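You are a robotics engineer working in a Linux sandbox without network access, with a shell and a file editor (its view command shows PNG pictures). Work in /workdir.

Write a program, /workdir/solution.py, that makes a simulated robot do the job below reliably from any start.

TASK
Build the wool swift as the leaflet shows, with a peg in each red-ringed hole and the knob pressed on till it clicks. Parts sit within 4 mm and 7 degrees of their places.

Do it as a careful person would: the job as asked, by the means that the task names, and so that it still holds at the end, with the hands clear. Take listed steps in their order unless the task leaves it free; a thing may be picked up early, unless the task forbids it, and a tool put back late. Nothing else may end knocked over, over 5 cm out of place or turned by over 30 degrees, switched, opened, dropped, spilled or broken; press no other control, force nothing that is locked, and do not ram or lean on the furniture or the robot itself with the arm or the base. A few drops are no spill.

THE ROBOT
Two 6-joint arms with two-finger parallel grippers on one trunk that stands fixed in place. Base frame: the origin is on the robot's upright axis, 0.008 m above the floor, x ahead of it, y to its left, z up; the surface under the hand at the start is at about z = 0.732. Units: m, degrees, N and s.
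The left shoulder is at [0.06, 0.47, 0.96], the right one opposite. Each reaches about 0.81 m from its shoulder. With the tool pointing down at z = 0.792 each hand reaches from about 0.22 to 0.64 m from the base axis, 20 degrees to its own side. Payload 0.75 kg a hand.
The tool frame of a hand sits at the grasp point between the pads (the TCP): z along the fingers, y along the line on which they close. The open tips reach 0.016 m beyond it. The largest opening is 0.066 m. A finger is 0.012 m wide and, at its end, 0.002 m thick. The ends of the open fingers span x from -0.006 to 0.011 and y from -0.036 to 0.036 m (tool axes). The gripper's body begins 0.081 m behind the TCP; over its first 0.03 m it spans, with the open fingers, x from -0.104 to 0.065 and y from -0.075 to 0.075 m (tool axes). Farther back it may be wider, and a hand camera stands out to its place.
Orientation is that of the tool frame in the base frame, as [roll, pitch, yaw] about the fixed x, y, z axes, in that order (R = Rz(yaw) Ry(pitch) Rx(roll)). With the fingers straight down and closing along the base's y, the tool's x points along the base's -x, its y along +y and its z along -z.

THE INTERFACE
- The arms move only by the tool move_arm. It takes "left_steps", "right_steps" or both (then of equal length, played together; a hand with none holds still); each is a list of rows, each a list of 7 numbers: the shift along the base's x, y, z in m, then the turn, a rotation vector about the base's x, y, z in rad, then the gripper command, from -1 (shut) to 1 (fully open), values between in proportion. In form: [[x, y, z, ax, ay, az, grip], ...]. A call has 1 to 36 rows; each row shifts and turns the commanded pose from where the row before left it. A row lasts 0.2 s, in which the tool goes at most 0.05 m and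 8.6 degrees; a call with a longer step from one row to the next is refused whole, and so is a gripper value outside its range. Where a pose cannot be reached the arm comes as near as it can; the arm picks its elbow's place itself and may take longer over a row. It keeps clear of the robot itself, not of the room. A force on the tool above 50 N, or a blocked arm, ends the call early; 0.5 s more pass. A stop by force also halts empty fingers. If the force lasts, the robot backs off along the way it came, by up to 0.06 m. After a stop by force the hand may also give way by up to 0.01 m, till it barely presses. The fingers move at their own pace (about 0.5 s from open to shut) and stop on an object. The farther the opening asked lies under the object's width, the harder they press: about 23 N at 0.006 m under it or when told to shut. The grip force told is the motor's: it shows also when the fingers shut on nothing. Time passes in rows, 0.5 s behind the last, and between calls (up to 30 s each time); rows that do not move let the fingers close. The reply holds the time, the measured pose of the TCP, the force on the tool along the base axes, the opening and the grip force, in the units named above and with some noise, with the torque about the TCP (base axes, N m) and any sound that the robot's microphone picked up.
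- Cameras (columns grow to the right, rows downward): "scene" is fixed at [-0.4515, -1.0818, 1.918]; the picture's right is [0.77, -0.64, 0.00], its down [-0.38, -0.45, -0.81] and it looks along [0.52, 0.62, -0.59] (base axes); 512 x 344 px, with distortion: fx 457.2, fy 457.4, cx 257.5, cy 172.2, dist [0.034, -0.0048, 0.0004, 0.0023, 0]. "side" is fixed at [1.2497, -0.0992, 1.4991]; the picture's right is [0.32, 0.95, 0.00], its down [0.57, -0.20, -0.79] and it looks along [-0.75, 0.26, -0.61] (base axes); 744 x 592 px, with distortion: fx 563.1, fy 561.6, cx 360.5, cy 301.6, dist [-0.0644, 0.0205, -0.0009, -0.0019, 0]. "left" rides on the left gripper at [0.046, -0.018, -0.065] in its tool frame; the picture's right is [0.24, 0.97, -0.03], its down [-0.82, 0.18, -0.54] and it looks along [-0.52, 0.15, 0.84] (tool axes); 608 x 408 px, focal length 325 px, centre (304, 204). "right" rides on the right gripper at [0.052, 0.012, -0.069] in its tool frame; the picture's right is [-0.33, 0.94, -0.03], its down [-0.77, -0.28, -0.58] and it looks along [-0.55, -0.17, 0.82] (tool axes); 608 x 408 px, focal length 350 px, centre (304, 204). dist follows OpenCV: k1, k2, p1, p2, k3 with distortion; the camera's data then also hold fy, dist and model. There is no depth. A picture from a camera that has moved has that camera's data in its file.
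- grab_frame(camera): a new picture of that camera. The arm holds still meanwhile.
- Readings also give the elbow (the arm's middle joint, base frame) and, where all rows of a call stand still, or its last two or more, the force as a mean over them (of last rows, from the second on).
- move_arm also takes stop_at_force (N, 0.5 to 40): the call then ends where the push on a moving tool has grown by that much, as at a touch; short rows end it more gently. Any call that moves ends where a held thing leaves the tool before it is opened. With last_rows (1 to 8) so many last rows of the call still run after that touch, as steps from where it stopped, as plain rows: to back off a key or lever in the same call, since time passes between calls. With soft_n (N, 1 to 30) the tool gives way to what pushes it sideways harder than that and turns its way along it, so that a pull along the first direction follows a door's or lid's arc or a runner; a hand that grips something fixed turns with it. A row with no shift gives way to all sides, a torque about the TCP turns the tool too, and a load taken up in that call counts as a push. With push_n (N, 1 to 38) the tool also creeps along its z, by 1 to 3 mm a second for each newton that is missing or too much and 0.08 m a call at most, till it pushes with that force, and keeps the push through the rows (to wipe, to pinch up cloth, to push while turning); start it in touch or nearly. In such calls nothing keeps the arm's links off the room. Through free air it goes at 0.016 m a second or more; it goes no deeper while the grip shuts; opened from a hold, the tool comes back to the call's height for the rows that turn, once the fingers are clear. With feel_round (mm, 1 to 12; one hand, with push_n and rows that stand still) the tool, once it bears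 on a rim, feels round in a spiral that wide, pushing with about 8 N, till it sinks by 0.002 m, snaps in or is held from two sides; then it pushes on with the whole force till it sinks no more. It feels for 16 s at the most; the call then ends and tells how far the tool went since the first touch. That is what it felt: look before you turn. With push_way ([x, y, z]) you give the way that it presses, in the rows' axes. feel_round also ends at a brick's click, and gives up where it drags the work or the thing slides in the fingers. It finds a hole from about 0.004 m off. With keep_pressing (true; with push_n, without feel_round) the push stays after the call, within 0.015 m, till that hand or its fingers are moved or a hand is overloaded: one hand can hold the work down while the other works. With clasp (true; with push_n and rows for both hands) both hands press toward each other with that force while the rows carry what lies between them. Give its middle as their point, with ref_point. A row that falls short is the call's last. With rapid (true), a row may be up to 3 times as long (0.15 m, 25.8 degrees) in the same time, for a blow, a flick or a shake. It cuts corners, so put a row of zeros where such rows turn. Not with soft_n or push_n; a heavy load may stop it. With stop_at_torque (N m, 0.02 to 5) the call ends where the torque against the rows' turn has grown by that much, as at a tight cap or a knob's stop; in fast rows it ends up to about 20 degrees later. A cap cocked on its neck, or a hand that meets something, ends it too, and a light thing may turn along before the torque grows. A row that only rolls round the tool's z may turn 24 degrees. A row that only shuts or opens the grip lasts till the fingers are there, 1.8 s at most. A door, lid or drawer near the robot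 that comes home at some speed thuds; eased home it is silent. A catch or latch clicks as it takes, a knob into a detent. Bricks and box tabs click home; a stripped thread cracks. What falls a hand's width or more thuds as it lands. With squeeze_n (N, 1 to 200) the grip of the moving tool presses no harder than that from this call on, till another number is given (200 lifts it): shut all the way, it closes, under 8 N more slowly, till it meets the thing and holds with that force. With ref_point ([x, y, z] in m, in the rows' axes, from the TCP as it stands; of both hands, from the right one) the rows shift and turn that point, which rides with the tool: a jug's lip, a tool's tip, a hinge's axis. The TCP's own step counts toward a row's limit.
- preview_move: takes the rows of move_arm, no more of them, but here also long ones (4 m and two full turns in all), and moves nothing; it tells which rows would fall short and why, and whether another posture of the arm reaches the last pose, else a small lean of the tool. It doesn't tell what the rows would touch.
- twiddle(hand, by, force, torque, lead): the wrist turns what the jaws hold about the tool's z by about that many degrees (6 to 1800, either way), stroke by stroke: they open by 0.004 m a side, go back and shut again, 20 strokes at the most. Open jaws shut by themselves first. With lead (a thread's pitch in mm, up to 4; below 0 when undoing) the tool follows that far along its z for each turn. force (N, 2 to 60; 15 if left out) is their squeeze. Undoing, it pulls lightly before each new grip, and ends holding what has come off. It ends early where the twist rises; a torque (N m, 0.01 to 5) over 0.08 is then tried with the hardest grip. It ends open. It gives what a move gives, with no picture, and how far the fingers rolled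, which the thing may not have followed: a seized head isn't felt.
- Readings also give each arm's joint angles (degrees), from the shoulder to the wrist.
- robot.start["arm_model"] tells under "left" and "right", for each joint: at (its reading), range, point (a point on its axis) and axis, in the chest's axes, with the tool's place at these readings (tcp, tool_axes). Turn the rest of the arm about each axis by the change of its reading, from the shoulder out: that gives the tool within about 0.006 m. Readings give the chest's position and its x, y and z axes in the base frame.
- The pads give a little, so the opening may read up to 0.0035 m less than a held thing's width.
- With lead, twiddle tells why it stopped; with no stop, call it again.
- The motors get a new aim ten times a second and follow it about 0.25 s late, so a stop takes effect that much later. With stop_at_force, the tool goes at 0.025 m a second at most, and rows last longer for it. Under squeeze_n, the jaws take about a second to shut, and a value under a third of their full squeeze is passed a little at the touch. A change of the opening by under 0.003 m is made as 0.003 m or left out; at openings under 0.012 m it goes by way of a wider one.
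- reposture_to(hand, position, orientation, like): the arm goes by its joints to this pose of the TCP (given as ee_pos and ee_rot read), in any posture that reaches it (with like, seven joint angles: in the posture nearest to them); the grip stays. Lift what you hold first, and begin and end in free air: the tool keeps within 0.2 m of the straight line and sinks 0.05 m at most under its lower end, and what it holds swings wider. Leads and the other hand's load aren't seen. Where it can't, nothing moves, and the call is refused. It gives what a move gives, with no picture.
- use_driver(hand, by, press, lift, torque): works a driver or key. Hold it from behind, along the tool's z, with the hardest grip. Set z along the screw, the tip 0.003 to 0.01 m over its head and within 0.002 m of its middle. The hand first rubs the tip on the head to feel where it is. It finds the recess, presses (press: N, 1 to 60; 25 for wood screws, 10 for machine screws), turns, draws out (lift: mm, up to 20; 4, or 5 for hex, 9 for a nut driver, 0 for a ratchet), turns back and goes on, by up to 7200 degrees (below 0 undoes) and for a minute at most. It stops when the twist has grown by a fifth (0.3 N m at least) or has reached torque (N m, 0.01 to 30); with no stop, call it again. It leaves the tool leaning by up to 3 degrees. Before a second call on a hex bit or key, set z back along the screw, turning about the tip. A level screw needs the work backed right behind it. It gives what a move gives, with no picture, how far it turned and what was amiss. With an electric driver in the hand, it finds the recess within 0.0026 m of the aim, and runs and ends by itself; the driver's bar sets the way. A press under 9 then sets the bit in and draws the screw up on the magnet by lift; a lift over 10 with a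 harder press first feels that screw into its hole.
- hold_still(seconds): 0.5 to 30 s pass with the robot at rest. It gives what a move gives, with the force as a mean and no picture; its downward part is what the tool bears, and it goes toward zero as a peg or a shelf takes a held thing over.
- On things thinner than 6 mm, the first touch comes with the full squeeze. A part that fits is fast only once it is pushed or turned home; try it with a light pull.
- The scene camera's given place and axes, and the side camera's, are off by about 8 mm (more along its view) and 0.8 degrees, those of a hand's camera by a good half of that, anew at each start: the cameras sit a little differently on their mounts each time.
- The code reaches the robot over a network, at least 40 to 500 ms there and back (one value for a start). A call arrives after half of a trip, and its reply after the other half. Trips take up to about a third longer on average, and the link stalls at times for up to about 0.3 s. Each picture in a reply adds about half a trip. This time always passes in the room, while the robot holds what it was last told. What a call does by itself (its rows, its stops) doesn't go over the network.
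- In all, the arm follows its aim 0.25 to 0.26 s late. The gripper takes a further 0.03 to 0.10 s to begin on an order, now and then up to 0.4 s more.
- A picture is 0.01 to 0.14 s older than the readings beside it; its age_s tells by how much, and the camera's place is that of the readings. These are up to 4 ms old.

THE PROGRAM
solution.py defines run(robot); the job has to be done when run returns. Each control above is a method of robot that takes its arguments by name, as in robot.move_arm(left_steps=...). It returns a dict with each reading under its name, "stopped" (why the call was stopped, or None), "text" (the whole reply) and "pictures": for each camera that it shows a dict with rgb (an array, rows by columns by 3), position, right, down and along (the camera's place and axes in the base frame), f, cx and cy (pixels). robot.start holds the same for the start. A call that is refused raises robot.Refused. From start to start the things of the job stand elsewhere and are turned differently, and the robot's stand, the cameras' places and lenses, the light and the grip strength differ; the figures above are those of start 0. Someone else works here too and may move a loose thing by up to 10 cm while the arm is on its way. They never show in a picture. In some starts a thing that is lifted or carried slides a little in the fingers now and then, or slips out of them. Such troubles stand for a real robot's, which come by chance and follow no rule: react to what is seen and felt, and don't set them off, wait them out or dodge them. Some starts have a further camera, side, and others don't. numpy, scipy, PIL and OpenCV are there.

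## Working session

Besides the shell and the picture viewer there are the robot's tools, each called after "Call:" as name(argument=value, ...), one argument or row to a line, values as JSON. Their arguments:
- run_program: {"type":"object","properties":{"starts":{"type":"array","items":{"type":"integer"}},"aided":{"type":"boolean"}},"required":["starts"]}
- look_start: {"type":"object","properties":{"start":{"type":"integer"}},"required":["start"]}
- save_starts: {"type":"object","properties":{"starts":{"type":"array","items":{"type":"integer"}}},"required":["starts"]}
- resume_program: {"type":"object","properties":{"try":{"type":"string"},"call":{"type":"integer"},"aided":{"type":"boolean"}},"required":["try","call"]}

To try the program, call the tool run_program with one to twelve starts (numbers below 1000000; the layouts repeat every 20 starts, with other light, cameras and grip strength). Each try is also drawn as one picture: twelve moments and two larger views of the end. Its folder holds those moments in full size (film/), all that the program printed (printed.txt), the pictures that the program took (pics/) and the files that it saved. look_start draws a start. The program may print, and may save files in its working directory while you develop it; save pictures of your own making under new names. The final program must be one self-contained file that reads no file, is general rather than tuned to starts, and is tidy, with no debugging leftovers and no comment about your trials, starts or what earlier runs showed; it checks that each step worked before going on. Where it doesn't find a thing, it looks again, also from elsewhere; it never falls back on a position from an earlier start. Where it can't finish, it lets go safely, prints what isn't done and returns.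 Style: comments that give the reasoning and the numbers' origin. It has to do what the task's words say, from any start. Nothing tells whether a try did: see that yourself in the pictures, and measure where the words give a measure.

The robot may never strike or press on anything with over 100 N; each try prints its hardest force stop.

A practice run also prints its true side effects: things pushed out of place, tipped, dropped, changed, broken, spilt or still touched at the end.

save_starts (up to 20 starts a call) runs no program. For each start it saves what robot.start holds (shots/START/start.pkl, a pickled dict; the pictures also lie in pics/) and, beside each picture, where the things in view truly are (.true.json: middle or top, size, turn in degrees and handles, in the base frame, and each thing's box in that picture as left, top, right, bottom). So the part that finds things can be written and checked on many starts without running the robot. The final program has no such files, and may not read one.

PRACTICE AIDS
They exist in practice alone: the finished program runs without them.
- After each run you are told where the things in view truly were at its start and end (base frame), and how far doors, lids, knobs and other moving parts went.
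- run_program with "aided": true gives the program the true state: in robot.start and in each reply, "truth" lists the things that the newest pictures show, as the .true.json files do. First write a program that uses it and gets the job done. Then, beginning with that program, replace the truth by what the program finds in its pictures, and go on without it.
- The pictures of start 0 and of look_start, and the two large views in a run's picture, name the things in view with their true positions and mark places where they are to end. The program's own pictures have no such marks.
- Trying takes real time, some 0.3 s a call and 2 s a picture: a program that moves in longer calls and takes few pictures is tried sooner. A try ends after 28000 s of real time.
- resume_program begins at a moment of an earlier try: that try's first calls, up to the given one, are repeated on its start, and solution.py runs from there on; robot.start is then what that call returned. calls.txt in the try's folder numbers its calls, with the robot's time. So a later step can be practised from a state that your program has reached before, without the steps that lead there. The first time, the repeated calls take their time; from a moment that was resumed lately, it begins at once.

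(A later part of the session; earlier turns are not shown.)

```bash
cd /workdir && cat src/70_build.py
```

```text
# ---------------------------------------------------------------- building

ARMS_TO_FEET = 40 * DEG   # the light arm's turn against the light foot in the leaflet's view from above
HOLE_FLOOR = 4            # mm of wood under the foot's blind hole
KNOB_GAP = 3.5            # mm between arms and knob: 4.8 as it rests on the spindle, 2 once it has clicked
PATIENCE = 10             # tries for each part


class Builder(Handler):
    """Puts the swift together."""

    def __init__(self, robot):
        super().__init__(robot)
        self.site = None         # the foot's place
        self.rings = []          # the pegs' places
        self.disturbed = False   # whether the swift may have been touched since it was last looked at

    def make_kit(self):
        """The parts in the leaflet's order."""
        scale = self.scale
        self.foot, self.cross_foot = Bar("foot", FOOT, True, scale), Bar("cross foot", FOOT, False, scale)
        self.light_arm = Bar("light arm", ARM, True, scale, PEG_HOLES)
        self.dark_arm = Bar("dark arm", ARM, False, scale, PEG_HOLES)
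        self.spindle, self.bush, self.knob = Spindle("spindle", scale), Bush("bush", scale), Knob("knob", scale)
        self.pegs = [Peg(f"peg {number}", scale) for number in (1, 2, 3, 4)]
        self.stack = [self.foot, self.cross_foot, self.spindle, self.bush, self.light_arm, self.dark_arm, self.knob]
        self.parts = self.stack + self.pegs
        self.foot.riders = self.cross_foot.riders = self.parts
        self.light_arm.riders = self.dark_arm.riders = [self.light_arm, self.dark_arm, *self.pegs]
        self.spindle.holders = [self.board @ pose(BLOCK_HOLE * scale * MM)]
        for peg in self.pegs:
            peg.holders = [self.board @ pose(hole * scale * MM) for hole in RACK_HOLES]

    def take_stock(self):
        views = self.survey()
        self.make_kit()
        search = Search(views, apply(self.board, WORK_AREA))
        # The plainest things first, so that their edges are not taken for a smaller thing's.
        for alike in ([self.dark_arm, self.light_arm], [self.cross_foot, self.foot], self.pegs, [self.knob],
                      [self.bush], [self.spindle]):
            self.find(alike, search, [self.level, self.table])
        for part in self.parts:
            if part.pose is None:
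                views += self.locate(part)
        for light, dark in ((self.foot, self.cross_foot), (self.light_arm, self.dark_arm)):
            dark.pose, light.pose = sorted((light.pose, dark.pose),
                                           key=lambda frame: self.colour_of(dark.shape, frame, views, ())[1])
        # The hand leans outward, so the nearest pegs are taken first.
        shoulder = min((arm.shoulder for arm in self.arms), key=lambda point: norm(point - self.pegs[0].middle))
        frames = sorted((peg.pose for peg in self.pegs), key=lambda frame: norm(frame[:3, 3] - shoulder))
        for peg, frame in zip(self.pegs, frames):
            peg.pose = frame
        self.peg_shoulder = shoulder
        self.rings = [ring for bar in (self.light_arm, self.dark_arm) for ring in self.find_rings(bar, views)]

    def find_rings(self, bar, views):
        """The red-ringed holes of an arm, one in each half, as (arm, place along it)."""
        def redness(x):
            points = apply(bar.pose, ([x, 0, ARM[2]] + 0.41 * RING * spokes(16)) * self.scale * MM)
            seen = [(view, points[view.shows(points)]) for view in views]
            tones = [sample(view.tones, view.project(spots)[None])[0] for view, spots in seen if len(spots)]
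            return np.median(np.concatenate(tones) @ [0, 1, -1]) if tones else -np.inf

        place = abs(max(PEG_HOLES, key=redness))
        trace("rings", bar.name, place, [round(redness(x)) if np.isfinite(redness(x)) else None for x in PEG_HOLES])
        bar.shape = bar.make_shape((-place, place))
        return [(bar, side * place * self.scale * MM) for side in (-1, 1)]

    # ---- where things go

    def choose_site(self):
        """A pose for the foot at which the swift stands clear of the other parts and both hands reach all of it.

        Best is midway between the shoulders, just clear of the robot's stand, with each foot pointing at a shoulder.
        """
        def crowding(site):
            crossed = [site, site @ pose(axes=rot_z(np.pi / 2))]
            feet = np.concatenate([apply(frame, self.foot.shape.skin[::3]) for frame in crossed])
            if np.any(abs(apply(inverse(self.board), feet)[:, :2]) > BOARD[:2] * self.scale * MM / 2):
                return np.inf
            raised = pose((self.foot.height + self.bush.height) * UP, rot_z(ARMS_TO_FEET))
            arms = np.concatenate([apply(frame @ raised, self.light_arm.shape.skin[::3]) for frame in crossed])
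            late = self.fixtures + [part.body for part in (self.knob, *self.pegs)]
            rooms = np.array([clearance(feet, self.bodies(self.foot), 0.06), clearance(arms, late, 0.06)])
            return np.sum((0.06 / rooms - 1) ** 2) if rooms.min() > 0.01 else np.inf

        options = []
        for x, y, turn in itertools.product(np.arange(0.36, 0.56, 0.015), np.arange(-0.12, 0.13, 0.02),
                                            range(-40, 41, 10)):
            site = pose([x, y, self.level], rot_z((50 + turn) * DEG))
            # The hand that sets the pegs has to reach past the middle, if with a light load and more lean.
            rings = apply(site @ pose(axes=rot_z(ARMS_TO_FEET)), self.rings[0][1] * spokes(4))
            reach = max(norm((rings - self.peg_shoulder)[:, :2]).max() - 0.07,
                        *(norm((site[:3, 3] - arm.shoulder)[:2]) for arm in self.arms))
            options.append((((reach - 0.55) / 0.05) ** 2 + (turn / 25) ** 2, site))
        _, site = cheapest(options, crowding)
        if site is None:
            raise Setback("there is no room for the swift")
        trace("site", site[:3, 3], bearing(site[:3, 0]) / DEG, _)
        return site

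    def seat_of(self, part):
        """The part's seat on the swift as that was last seen."""
        def upright(place, height, turn=0.0):
            return pose([*place[:2], self.level + height], rot_z(turn))

        def across(bar):
            return bearing(bar.pose[:3, 0]) + np.pi / 2

        if part is self.foot:
            return Seat(self.site)
        feet = self.foot.height
        if part is self.cross_foot:
            return Seat(upright(self.foot.middle, 0, across(self.foot)), feet, [self.foot])
        hole = apply(self.cross_foot.pose, feet * UP)
        floor = HOLE_FLOOR * self.scale * MM
        if part is self.spindle:
            return Seat(upright(hole, floor), feet - floor, [self.foot, self.cross_foot])
        tip, length = apply(self.spindle.pose, self.spindle.height * UP), floor + self.spindle.height
        post = [self.cross_foot, self.spindle]
        if part is self.bush:
            return Seat(upright(hole, feet), length - feet, post, tip)
        under = feet + self.bush.height
        if part is self.light_arm:
            turn = across(self.cross_foot) + ARMS_TO_FEET
            return Seat(upright(self.spindle.middle, under, turn), length - under, post, tip)
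        if part is self.dark_arm:
            return Seat(upright(self.light_arm.middle, under, across(self.light_arm)), length - under, [self.light_arm])
        if part is self.knob:
            over = under + self.dark_arm.height + KNOB_GAP * self.scale * MM
            return Seat(upright(self.dark_arm.middle, over), length - over, [self.dark_arm])
        bar, place = self.rings[self.pegs.index(part)]
        tenon = PEG[2][1] * self.scale * MM
        return Seat(pose(apply(bar.pose, [place, 0, bar.height]) - tenon * UP), tenon, [bar])

    def is_seated(self, part):
        """Whether the part, as last seen, is within a little less than the 4 mm and 7 degrees that are asked."""
        offset = inverse(self.seat_of(part).pose) @ part.pose
        turn = abs(wrap(bearing(offset[:3, 0]), np.pi))
        trace("seated?", part.name, offset[:3, 3] / MM, "tilt", tilt_of(offset) / DEG, "turn", turn / DEG)
        # The spindle keeps bush and knob straight; they are too squat for their tilt to be seen that finely.
        if tilt_of(offset) > (25 if part in (self.bush, self.knob) else 6.5) * DEG or abs(offset[2, 3]) > 3.5 * MM:
            return False
        if part is self.foot:   # it need only be handy
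            return norm(offset[:2, 3]) < 10 * MM and turn < 6 * DEG
        return norm(offset[:2, 3]) < 3.5 * MM and (turn < 6 * DEG or not isinstance(part, Bar))

    # ---- mounting

    def line_up(self, arm):
        """Brings the held peg to just above its hole; tells whether both cameras see it there.

        The arms rock under the lightest touch of a held peg, and shake their pegs out. So a peg is dropped in.
        """
        peg = arm.held
        for height, within in ((DROP + 5 * MM, MM), (DROP, 0.5 * MM), (DROP, 0.5 * MM), (DROP, 0.5 * MM)):
            seat = self.seat_of(peg)
            goal = self.tool_for(arm, seat.at(seat.depth + height))
            arm.settle(goal, arm.hold[:3, 3], within, 2 * MM, 12, fine=True)
            if not self.check_load(arm, seat, [View(arm), View(arm.other)]):
                break
            offset = inverse(self.seat_of(peg).at(seat.depth + DROP)) @ arm.tool @ arm.hold
            trace("peg offset", offset[:3, 3] / MM, "tilt", tilt_of(offset) / DEG)
            if norm(offset[:2, 3]) < 0.8 * MM and offset[2, 3] < 2.5 * MM and tilt_of(offset) < 2.5 * DEG:
                return True
        return False

    def insert(self, arm):
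        """Puts the held part into its seat, and looks whether it is there."""
        part = arm.held
        opening = self.carry(arm, self.seat_of(part))
        self.disturbed = True
        for _ in range(3):
            self.inspect_load(arm, self.seat_of(part))
            seat = self.seat_of(part)
            if self.line_up(arm) if part in self.pegs else self.lower(arm, seat):
                break
            arm.glide(self.tool_for(arm, seat.at(seat.depth + HOVER)), 6 * MM)
        else:
            raise Setback(f"the {part.name} does not go in")
        self.let_go(arm, opening)
        part.pose = self.seat_of(part).pose
        views = [View(arm), View(arm.other)]
        for base in seat.bases:
            self.track(base, views)
        if not (self.refit(part, views) and self.is_seated(part)):
            raise Setback(f"the {part.name} is not seen in its seat")
        self.disturbed = False

    def press_knob(self):
        """Presses on the knob's dome, harder and harder, till it clicks. Fingers that grip it would slide."""
        knob, opening, tips = self.knob, 13 * MM, 8.5 * MM   # tips this far apart centre themselves on the dome
        frame, options = pose(knob.middle - knob.shape.middle), []
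        for arm, lean in itertools.product(self.arms, (0, 10, 20, 30, 40)):
            grip = grip_at(knob.height * UP, lean * DEG, tips)
            cost, hand = self.hand_for(arm, knob, frame, grip, LIFT, [opening])
            options.append((cost + (lean / 20) ** 2, (arm, hand)))
        _, choice = cheapest(options)
        if choice is None:
            raise Setback("no hand gets at the knob")
        arm, (tool, _) = choice
        trace("press", arm.name, arm.joints_for(tool) / DEG, tilt_of(tool) / DEG)
        self.park(arm.other)
        arm.opening = opening
        self.travel(arm, shifted(tool, LIFT * UP))
        self.disturbed = True
        arm.sink(lambda height: shifted(tool, height * UP), PAD + tips * UP, 2 * MM, -8 * MM, (0, *range(3, 40, 3)))
        arm.glide(shifted(tool, LIFT * UP))
        if not self.clicked:
            raise Setback("the knob has not clicked")

    @property
    def clicked(self):
        return any(arm.clicks for arm in self.arms)

    def fetch(self, part):
        """Picks a part up so that it can go into its seat, by way of a stopover if need be, unless it is there."""
        for _ in range(3):
            views = self.locate(part)
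            if part is self.foot:
                self.site = self.choose_site()
            if self.is_seated(part):
                return
            seat = self.seat_of(part)
            plan = self.plan_grip(part, seat)
            if plan:
                self.pick_up(part, views, *plan)
                return
            place = self.stopover(part, seat)
            self.pick_up(part, views, *self.plan_grip(part, place))
            self.lay_down(self.carrier, place)
        raise Setback(f"the {part.name} cannot be taken the right way up")

    def mount(self, part):
        """One try at having a part in its seat. After two tries with one grip, it is put back and gripped anew."""
        if self.carrier and (self.carrier.held is not part or part.tries % 2):
            self.put_back(self.carrier)
        if part in self.pegs and sum(peg.tries for peg in self.pegs) == 1:   # the farthest ring first
            self.rings.sort(key=lambda ring: -norm(apply(ring[0].pose, [ring[1], 0, 0]) - self.peg_shoulder))
        if not self.carrier:
            self.fetch(part)
        if self.carrier:
            self.insert(self.carrier)
        if part is self.knob and not self.clicked:
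            self.press_knob()
        part.mounted = True

    def check_swift(self):
        """Looks where the swift stands now; what is not seen in its seat has to be mounted anew."""
        mounted = [part for part in self.parts if part.mounted]
        views = []
        for _ in range(3 if mounted else 0):
            views.append(self.look(skin_of([part.body for part in mounted]), views, distance=0.28))
        # The feet may have been pushed over the felt, and the arms turn freely.
        for bar in [bar for bar in (self.cross_foot, self.foot) if bar.mounted][:1]:
            self.track(bar, views, spreads(5, 1, 1, 4), [shifted(bar.pose, way) for way in (0, *0.012 * spokes(6))])
        for bar in [bar for bar in (self.dark_arm, self.light_arm) if bar.mounted][:1]:
            turns = [bar.pose @ pose(axes=rot_z(turn * DEG)) for turn in range(-40, 41, 5)]
            self.track(bar, views, spreads(2, 1, 2, 3), turns)
        # The top part holds those under it in place, and the knob, once it has clicked, holds them all.
        for part in [part for part in reversed(mounted) if part in self.pegs or not self.clicked]:
            guesses = [part.pose, self.seat_of(part).pose]
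            part.mounted = self.refit(part, views, guesses=guesses) and self.is_seated(part)
            if part.mounted and part in self.stack:
                break
        self.disturbed = False

    # ---- the whole job

    def next_part(self):
        """The first part that is not mounted, or of the pegs the one tried least; None if that is hopeless."""
        if self.clicked:
            self.knob.mounted = True
        waiting = [part for part in self.stack if not part.mounted]
        waiting += sorted((peg for peg in self.pegs if not peg.mounted), key=lambda peg: peg.tries // 2)
        return waiting[0] if waiting and waiting[0].tries < PATIENCE else None

    def build(self):
        self.take_stock()
        for _ in range(PATIENCE * len(self.parts)):
            try:
                if self.disturbed or not self.next_part():
                    self.check_swift()
                part = self.next_part()
                if part is None:
                    return
                part.tries += 1
                self.mount(part)
            except Setback as setback:
                trace("SETBACK", setback)
                print(f"Trying again: {setback}.")
                with contextlib.suppress(Setback):
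                    self.recover()

    def leave(self):
        """Takes the hands away, empty, and tells what is not done."""
        for _ in range(3):
            with contextlib.suppress(Setback):
                if self.carrier:
                    self.put_back(self.carrier)
            with contextlib.suppress(Setback):
                self.recover()
        missing = [part.name for part in self.parts if not part.mounted] if self.parts else ["all parts"]
        trace("END", missing)
        print(f"Not mounted: {', '.join(missing)}." if missing else "The swift is built.")


def run(robot):
    builder = Builder(robot)
    try:
        builder.build()
    except Setback as setback:
        trace("SETBACK", setback)
        print(f"Cannot go on: {setback}.")
    builder.leave()
```

```bash
cd /workdir && cat src/30_view.py src/35_calib.py src/40_fit.py src/45_search.py
```

```text
# ---------------------------------------------------------------- pictures

def told_camera_pose(picture):
    axes = np.array([picture["right"], picture["down"], picture["along"]]).T
    return pose(picture["position"], Rotation.from_matrix(axes).as_matrix())


class View:
    """A picture of a hand camera with the pose that it was taken from."""

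    def __init__(self, arm):
        picture = arm.robot.grab_frame(camera=arm.name)["pictures"][arm.name]
        self.arm = arm
        self.rgb = np.ascontiguousarray(picture["rgb"], np.uint8)
        self.focal = picture["f"]
        self.centre = np.array([picture["cx"], picture["cy"]]) - 0.5   # counted from the first pixel's middle
        self.size = np.array(self.rgb.shape[1::-1])
        # The camera's told place and the tool's reading have noise of their own, so take their mean.
        told = told_camera_pose(picture) @ inverse(arm.mount)
        self.joints = arm.solve(moved(arm.read_pose, twist_between(arm.read_pose, told) / 2))
        self.stance = [(each, each.joints, each.gap) for each in (arm, arm.other)]
        self.place()

    def place(self):
        self.pose = self.arm.tool_at(self.joints) @ self.arm.camera
        self.eye = self.pose[:3, 3]

    def project(self, points):
        local = (points - self.eye) @ self.pose[:3, :3]
        return local[..., :2] / np.maximum(local[..., 2:], 1e-4) * self.focal + self.centre

    def rays(self, pixels):
        flat = (pixels - self.centre) / self.focal
        return np.concatenate([flat, np.ones_like(flat[..., :1])], -1) @ self.pose[:3, :3].T

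    def on_level(self, pixels, height):
        rays = self.rays(pixels)
        return self.eye + rays * (height - self.eye[2]) / rays[..., 2:]

    def from_above(self, image, grid):
        """An image of this view as it lies on a level grid."""
        corner = grid[0, 0]
        plane = self.pose[:3, :3].T @ np.c_[grid[0, 1] - corner, grid[1, 0] - corner, corner - self.eye]
        lens = np.r_[np.c_[self.focal * np.eye(2), self.centre], [UP]]
        flat = cv2.warpPerspective(image, lens @ plane, grid.shape[1::-1], flags=cv2.INTER_LINEAR | cv2.WARP_INVERSE_MAP)
        return flat

    def frames(self, pixels, margin=2):
        return np.all((pixels > margin) & (pixels < self.size - 1 - margin), axis=-1)

    def screens(self):
        """What of the robot may be in the way: this hand's fingers and the other arm."""
        own, other = [arm.bodies(joints, gap) for arm, joints, gap in self.stance]
        return own[:2] + other

    def unscreened(self):
        """1 where the picture shows something else than the robot."""
        pixels = np.stack(np.meshgrid(*[np.arange(3.5, side, 8) for side in self.size]), -1)
        hidden = hidden_by(self.screens, self.eye + 0.5 * self.rays(pixels.reshape(-1, 2)), self.eye, 3 * MM)
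        return np.kron(~hidden.reshape(pixels.shape[:2]), np.ones((8, 8))).astype(np.float32)

    def shows(self, points, others=()):
        """Which points are in the picture and hidden neither by the robot nor by these other bodies."""
        seen = self.frames(self.project(points))
        for bodies, margin in ((self.screens, 2 * MM), (others, -0.6 * MM)):
            if seen.any():
                seen[seen] = ~hidden_by(bodies, points[seen], self.eye, margin)
        return seen

    def tones(self):
        """Brightness, red against green, yellow against blue. Hue tells things apart better than shading does."""
        mix = np.float32([[0.33, 0.33, 0.33], [1.5, -1.5, 0], [0.5, 0.5, -1]])
        return blur(self.rgb.astype(np.float32) @ mix.T, 0.8)

    def finger_tint(self):
        fingers = self.rgb[cv2.dilate(self.unscreened, np.ones((41, 41))) == 0] + 0.5
        return np.median(fingers / fingers[:, 1:2], 0)

    @property
    def colours(self):
        """The picture without its camera's colour cast, which fades towards white."""
        values = np.arange(256.0).reshape(-1, 1, 1)
        return cv2.LUT(self.rgb, np.float32(values * self.arm.cast ** ((values / 255) ** 2 - 1)))

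    def felt(self):
        """1 where the picture is green like the felt, whose sheen leaves only a faint tint."""
        red, green, blue = cv2.split(blur(self.colours, 2.5))
        return ((green > 1.02 * red) & (green > 1.02 * blue) & (green > 45)).astype(np.float32)


def sample(image, pixels, method=cv2.INTER_LINEAR, border=cv2.BORDER_CONSTANT):
    """The image at a two-dimensional array of pixel places."""
    pixels = np.clip(pixels, -9, 9999).astype(np.float32)
    return cv2.remap(image, pixels, None, method, borderMode=border)


def level_grid(low, high, step, height):
    """Points of a level plane, x along the rows and y along the columns."""
    x, y = np.meshgrid(np.arange(low[0], high[0], step), np.arange(low[1], high[1], step), indexing="ij")
    return np.stack([x, y, np.full_like(x, height)], -1)


# ---------------------------------------------------------------- calibration on the felt

WORKSPACE = np.array([[0.10, -0.66], [0.86, 0.76]])   # what the hands reach, and half an arm of the swift more
PATCH = 16                                            # half a side of a matched patch of felt, mm


def grain_map(view, grid):
    """The felt's grain (2 to 6 mm) as seen from above, at unit contrast, and how much of each patch is felt."""
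    pixels = view.project(grid)
    mask = sample(cv2.erode(view.felt(), np.ones((7, 7))), pixels, cv2.INTER_NEAREST)
    mask *= norm(grid - view.eye) < 0.5   # farther off, a pixel is coarser than the grain
    grey = sample(view.rgb.astype(np.float32).mean(2), pixels, cv2.INTER_CUBIC) * mask

    def local_mean(image, sigma):
        return blur(image, sigma) / (blur(mask, sigma) + 1e-3)

    grain = (local_mean(grey, 0.8) - local_mean(grey, 3)) * mask
    grain /= np.sqrt(local_mean(grain ** 2, 8) + 0.1)
    return grain, cv2.blur(mask, (2 * PATCH + 1,) * 2)


def match_felt(views, height, reach):
    """Pixels of the same spots of felt in pairs of views, sought up to reach mm from where they are expected."""
    grid = level_grid(*WORKSPACE, MM, height)
    rim = PATCH + reach
    cells = np.mgrid[rim:grid.shape[0] - rim:20, rim:grid.shape[1] - rim:20].reshape(2, -1)
    spots = grid[cells[0], cells[1]]
    grains, usable = [], []
    for view in views:
        grain, cover = grain_map(view, grid)
        grains.append(grain)
        usable.append(cover[cells[0], cells[1]] > 0.85)
    sights = [unit(spots - view.eye) for view in views]
    matches = []
    for a, b in itertools.combinations(range(len(views)), 2):
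        # The grain is a sheen on the nap and looks alike only from within about 35 degrees.
        shared = np.flatnonzero(usable[a] & usable[b] & (np.sum(sights[a] * sights[b], 1) > np.cos(35 * DEG)))
        found = []
        for k in shared[::len(shared) // 30 + 1]:
            x, y = cells[:, k]
            patch = grains[a][x - PATCH:x + PATCH + 1, y - PATCH:y + PATCH + 1]
            area = grains[b][x - rim:x + rim + 1, y - rim:y + rim + 1]
            score = cv2.matchTemplate(area, patch, cv2.TM_CCORR) / patch.size
            i, j = np.unravel_index(score.argmax(), score.shape)
            if score[i, j] > 0.45 and 0 < min(i, j) and max(i, j) < 2 * reach:   # chance gives about 0.3
                shift = [i + vertex_offset(*score[i - 1:i + 2, j]), j + vertex_offset(*score[i, j - 1:j + 2]), reach]
                found.append([spots[k], spots[k] + (np.array(shift) - reach) * MM])
        if len(found) >= 3:
            here, there = np.transpose(found, (1, 0, 2))
            agree = norm(there - here - np.median(there - here, 0)) < 8 * MM
            if agree.sum() >= max(3, len(found) / 2):
                matches.append((views[a], views[b], views[a].project(here[agree]), views[b].project(there[agree])))
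    return matches


def calibrate(arms, views, height):
    """Finds the errors of both arms and the felt's height that make all views agree.

    Returns the height, and how uncertain it leaves the place of either tool over the middle of the table.
    """
    # Spreads from the robot's description: degrees at the wrist, less at the big joints, a few millimetres and
    # half a degree at the camera's mount and the arm's base, a centimetre in the height of the stand.
    arm_spread = np.r_[np.array([1, 0.6, 0.6, 2.5, 2.5, 2.5]) * DEG, [4 * MM] * 3, [0.35 * DEG] * 3,
                       [4 * MM] * 3, [0.25 * DEG] * 2]
    spread = np.r_[arm_spread, arm_spread, 15 * MM]
    state = np.r_[arms[0].errors, arms[1].errors, 0] / spread
    unknowns = np.eye(len(state))

    def adopt(values):
        values = values * spread
        for arm, own in zip(arms, values[:-1].reshape(2, -1)):
            arm.set_errors(own)
        for view in views:
            view.place()
        return height + values[-1]

    def pixel_errors(values):
        level = adopt(values)
        return np.concatenate([b.project(a.on_level(in_a, level)) - in_b for a, b, in_a, in_b in matches])

    def tools_apart(values):
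        level = adopt(values)
        left, right = [arm.tool_at(arm.solve(pose([0.35, 0, height], FINGERS_DOWN)))[:3, 3] for arm in arms]
        return np.r_[left - right, left[2] - level]

    def slopes(function):
        now = function(state)
        return now, np.stack([function(state + d) - now for d in 1e-3 * unknowns], -1) / 1e-3

    for reach in (45, 45, 25, 5):
        matches = match_felt(views, adopt(state), reach)
        if not matches:
            return height, np.inf
        # The matches of a pair share the noise of its two readings, so many count little more than a few.
        share = np.concatenate([np.full(len(m[2]), min(1, 6 / len(m[2]))) for m in matches])
        for tolerance in (reach, reach / 3, reach / 8, 1.0, 0.6):
            errors, slope = slopes(pixel_errors)
            weight = np.repeat(share / (1 + (norm(errors) / tolerance) ** 2) ** 2, 2) / max(0.4, tolerance / 4) ** 2
            slope = slope.reshape(-1, len(state))
            information = slope.T @ (slope * weight[:, None]) + unknowns
            state = state - np.linalg.solve(information, slope.T @ (weight * errors.ravel()) + state)
        trace("calibration", reach, len(matches), sum(m[0].arm is not m[1].arm for m in matches), len(errors), np.percentile(norm(errors), [50, 90]))
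    _, slope = slopes(tools_apart)
    doubt = np.sqrt(np.diag(slope @ np.linalg.solve(information, slope.T)).max())
    return adopt(state), doubt


# ---------------------------------------------------------------- fitting a shape to the edges in pictures

SWEEP = 32   # an edge is sought this many steps to either side of where it is expected


class Fit:
    """The pose near a guess at which a shape's edges lie best on those in some views.

    The shape may shift along and turn about the axes of a pivot frame, and grow, by about the seven spreads.
    support is 0 where the edges agree only by chance and nears 1 where all are plain to see. The worst side counts
    most in it, which gives away a shape that merely nestles against something else's edge.
    """

    def __init__(self, shape, guess, pivot, spread, views, others=()):
        self.shape, self.views, self.others = shape, views, others
        self.pivot, self.offset, self.spread = pivot, inverse(pivot) @ guess, np.array(spread)
        self.state, self.information = np.zeros(7), np.eye(7)
        self.support = 0.0
        for search in (True, False, False):
            if not self.measure():
                break
            if search:
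                self.search()
            self.refine()
        self.pose = self.pose_at(self.state * (np.arange(7) < 6))
        self.growth = 1 + self.state[6] * self.spread[6]

    def pose_at(self, state):
        change = state * self.spread
        return moved(self.pivot, change) @ self.offset @ np.diag([1 + change[6]] * 3 + [1])

    def motion(self, points):
        """How points of the shape move with each number of the state."""
        now = apply(self.pose_at(self.state), points)
        return np.stack([apply(self.pose_at(self.state + d), points) - now for d in 0.01 * np.eye(7)]) / 0.01

    def doubt(self, point):
        """How uncertain the place of a point of the shape is left, in its worst direction."""
        motion = self.motion(point)
        return np.sqrt(np.linalg.eigvalsh(motion.T @ np.linalg.solve(self.information, motion)).max())

    def measure(self):
        """Finds the likeliest edges across every visible piece of the outline."""
        frame, rigid = self.pose_at(self.state), self.pose_at(self.state * (np.arange(7) < 6))
        slopes, profiles, sides = [], [], []
        for view in self.views:
            eye = apply(inverse(rigid), view.eye)
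            middles, spans = self.shape.outline(eye)
            seen = view.shows(apply(frame, middles), self.others)
            seen[seen] = ~self.shape.hides(middles[seen] + unit(eye - middles[seen]) * 1.5 * MM, eye, -0.3 * MM)
            if not seen.any():
                continue
            points, spans = apply(frame, middles[seen]), spans[seen] @ frame[:3, :3].T
            pixels = view.project(points)
            along = view.project(points + spans / 2) - view.project(points - spans / 2)
            across = unit(along) @ [[0, 1], [-1, 0]]
            # A step is what a pixel's blur and a quarter of a millimetre's error in the shape come to.
            step = np.hypot(0.7, 0.25 * MM * view.focal / norm(points - view.eye))[:, None]
            slopes.append(np.sum((view.project(points + 0.01 * self.motion(middles[seen])) - pixels) * across, 2).T
                          / 0.01 / step)
            outward = unit(np.cross(spans, points - view.eye))
            outward *= np.sign(np.sum(outward * (points - apply(frame, self.shape.middle)), 1, keepdims=True))
            sides.append(np.maximum(outward @ np.r_[spokes(8), [UP]].T, 0) ** 4)
            lines = pixels[:, None] + np.arange(-SWEEP - 2, SWEEP + 3)[:, None] * (across * step)[:, None]
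            profiles.append(np.mean([sample(view.tones, lines + k * along[:, None], border=cv2.BORDER_REPLICATE)
                                     for k in np.linspace(-0.45, 0.45, 7)], 0))
        if sum(map(len, slopes)) < 12:
            self.support = 0.0
            return False
        self.origin, self.slopes, self.sides = self.state, np.concatenate(slopes), np.concatenate(sides)
        profiles = np.concatenate(profiles)
        contrast = norm(profiles[:, 2:] - profiles[:, :-2])
        before, here, after = contrast[:, :-2], contrast[:, 1:-1], contrast[:, 2:]
        # An edge counts by how far it stands out from the felt's speckle or whatever else the line crosses.
        clutter = 2 * np.median(here, 1, keepdims=True) + 6
        strength = here ** 2 / (here ** 2 + clutter ** 2) * ((here > before) & (here >= after))
        best = np.argsort(-strength, 1)[:, :8]
        self.strengths = np.take_along_axis(strength, best, 1)
        self.places = best - SWEEP + np.take_along_axis(np.clip(vertex_offset(before, here, after), -1, 1), best, 1)
        return True

    def agreement(self, shifts, width):
        """How well each piece, shifted across by so many steps, lies on each of its edges."""
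        return self.strengths * np.exp(-0.5 * ((self.places - shifts[..., None]) / width) ** 2)

    def search(self):
        """Tries a swarm of poses with a narrowing tolerance, since the nearest edge may be the wrong one."""
        random = np.random.default_rng(0)
        some = random.permutation(len(self.slopes))[:600]
        stiffness = self.slopes.T @ self.slopes / len(self.slopes)
        swarm = random.normal(size=(1200, 7)) * random.uniform(0.2, 1.2, (1200, 1))
        for width in (5, 3.5, 2.5, 1.8, 1.3, 1.0):
            table = self.agreement(np.arange(-SWEEP - 8, SWEEP + 8.1, 0.5)[:, None], width).max(2)
            rows = np.clip(np.rint(2 * (swarm @ self.slopes[some].T + SWEEP + 8)), 0, len(table) - 1).astype(int)
            score = table[rows, some].mean(1) - 0.004 * np.sum(swarm ** 2, 1)
            leaders = swarm[np.argsort(-score)[:40]]
            scatter = np.linalg.cholesky(np.linalg.inv(stiffness * (3 / width) ** 2 + 4 * np.eye(7)))
            swarm = np.r_[leaders, np.repeat(leaders, 15, 0) + random.normal(size=(600, 7)) @ scatter.T]
        self.state = leaders[0]

    def refine(self):
        pieces = np.arange(len(self.slopes))
        for width in (2, 1.6, 1.3, 1.3, 1.3):
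            shifts = self.slopes @ (self.state - self.origin)
            agreement = self.agreement(shifts, width)
            choice = agreement.argmax(1)
            weight = 0.3 * agreement[pieces, choice]   # neighbouring pieces err together, so each counts for less
            self.information = self.slopes.T @ (self.slopes * weight[:, None]) + np.eye(7)
            pull = self.slopes.T @ (weight * (self.places[pieces, choice] - shifts))
            self.state = self.state + np.linalg.solve(self.information, pull - self.state)
        chance = self.agreement(np.arange(-SWEEP, SWEEP, 2.0)[:, None], width).max(2).mean(0)
        gain = (agreement.max(1) - chance) / (1 - chance)
        overall = gain.sum() / (len(gain) + 10)
        self.support = (overall + 2 * np.min((gain @ self.sides + 2 * overall) / (self.sides.sum(0) + 3))) / 3


def best_of(fits):
    return max(fits, key=lambda fit: fit.support, default=None)


# ---------------------------------------------------------------- finding things

CELL, LAYER = 1.5 * MM, 4 * MM   # the search's steps in plan and in height


class Search:
    """Where within a region some views may show a shape.

    The views are laid on a level plane. Edges at that very height fall together and add up; the felt's speckle and
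    all that is higher or lower cancel out. An edge is a complex number whose angle is twice its normal's.
    """

    def __init__(self, views, corners):
        self.views, self.low, self.high = views, corners[:, :2].min(0), corners[:, :2].max(0)
        borders = ConvexHull(corners[:, :2]).equations
        self.inside = np.all(level_grid(self.low, self.high, CELL, 1) @ borders.T < 0, -1)
        self.level_edges = functools.cache(self.level_edges)

    def edges_by_view(self, height):
        """For each view: the window of the grid that it covers, the grid there, its edges and their weights."""
        whole = level_grid(self.low, self.high, CELL, height)
        for view in self.views:
            coarse = whole[::8, ::8]
            seen = np.argwhere(view.frames(view.project(coarse)) & (norm(coarse - view.eye) < 0.55))
            if len(seen) < 20 or not np.ptp(seen, axis=0).all():
                continue
            window = tuple(slice(8 * first, 8 * last + 8) for first, last in zip(seen.min(0), seen.max(0)))
            grid = whole[window]
            tones = blur(view.from_above(view.tones, grid), 0.7)
            along_x, along_y = cv2.Sobel(tones, -1, 0, 1, scale=1 / 8), cv2.Sobel(tones, -1, 1, 0, scale=1 / 8)
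            xx, yy, xy = [(a * b) @ np.ones(3, np.float32)
                          for a, b in ((along_x, along_x), (along_y, along_y), (along_x, along_y))]
            edges = (xx - yy + 2j * xy) / (xx + yy + 2 * cv2.blur(xx + yy, (15, 15)) + 6)
            ahead = (grid - view.eye) @ view.pose[:3, 2]
            weight = cv2.erode(view.from_above(view.unscreened, grid), np.ones((7, 7))) * (ahead > 0.03)
            yield view, window, grid, edges, weight / (1 + (ahead / 0.35) ** 4)

    def mean_map(self, layers):
        total = np.zeros(self.inside.shape, np.complex64)
        weights = np.full(self.inside.shape, 0.3, np.float32)   # what a single far view shows is not yet believed
        for window, values, weight in layers:
            total[window] += values * weight
            weights[window] += weight
        return total / weights

    def level_edges(self, height):
        return self.mean_map((window, edges, weight) for _, window, _, edges, weight in self.edges_by_view(height))

    def lying(self, shape, rest, turns, count):
        """Likely poses of a shape that rests like this, turned by any of these angles, by its outline from above."""
        eye = apply(inverse(rest), [1e-3, 1e-3, 100])
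        middles, spans = shape.outline(eye)
        points, spans = apply(rest, middles), unit(spans @ rest[:3, :3].T)
        level = (abs(spans[:, 2]) < 0.5) & ~shape.hides(middles + unit(eye) * 1.5 * MM, eye, -0.3 * MM)
        points, spans = points[level], spans[level]
        places, normals = points[:, :2] @ [1, 1j] / CELL, -(spans[:, :2] @ [1, 1j]) ** 2
        heights = np.rint(points[:, 2] / LAYER) * LAYER
        # Its four sides count alike, and the worst most, or any long straight edge would pass for a bar.
        sides = np.where(abs(spans[:, 0]) > abs(spans[:, 1]), points[:, 1] > 0, 2 + (points[:, 0] > 0))
        normals /= np.bincount(sides)[sides]
        rim = int(abs(places).max()) + 2
        layers = {height: [np.pad(part(self.level_edges(height)), rim) for part in (np.real, np.imag)]
                  for height in set(heights)}
        rows, columns = self.inside.shape
        best, best_turn = np.zeros((2, rows, columns), np.float32)
        for turn in turns:
            scores = np.zeros((4, rows, columns), np.float32)
            for place, normal, height, side in zip(places * np.exp(1j * turn), normals * np.exp(2j * turn), heights, sides):
                x, y = rim + round(place.real), rim + round(place.imag)
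                for layer, factor in zip(layers[height], (normal.real, normal.imag)):
                    cv2.scaleAdd(layer[x:x + rows, y:y + columns], factor, scores[side], scores[side])
            score = (scores.min(0) + scores.mean(0)) / 2
            best_turn[score > best] = turn
            best = np.maximum(best, score)
        return [pose(spot, rot_z(best_turn[cell])) @ rest for cell, spot in self.peaks(best, count)]

    def standing(self, rest, ribs, count):
        """Likely poses of an upright round shape, by its two sides at some (radius, height) ribs."""
        def sides(radius, height):
            for view, window, grid, edges, weight in self.edges_by_view(rest[2, 3] + height):
                across = unit(grid[..., :2] - view.eye[:2]) @ [[0, 1], [-1, 0]]
                response = (edges * (across @ [1, -1j]) ** 2).real.astype(np.float32)
                cells = np.moveaxis(np.indices(response.shape), 0, -1)
                one, other = [sample(response, (cells + k * across * radius / CELL)[..., ::-1]) for k in (-1, 1)]
                yield window, (np.minimum(one, other) + (one + other) / 2) / 2, weight

        score = np.mean([self.mean_map(sides(*rib)).real for rib in ribs], 0)
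        return [shifted(rest, spot) for _, spot in self.peaks(score, count)]

    def peaks(self, score, count):
        cells = np.argwhere((score == cv2.dilate(score, np.ones((11, 11)))) & (score > 0) & self.inside)
        for cell in cells[np.argsort(-score[tuple(cells.T)])[:count]]:
            yield tuple(cell), np.r_[self.low + cell * CELL, 0]
```

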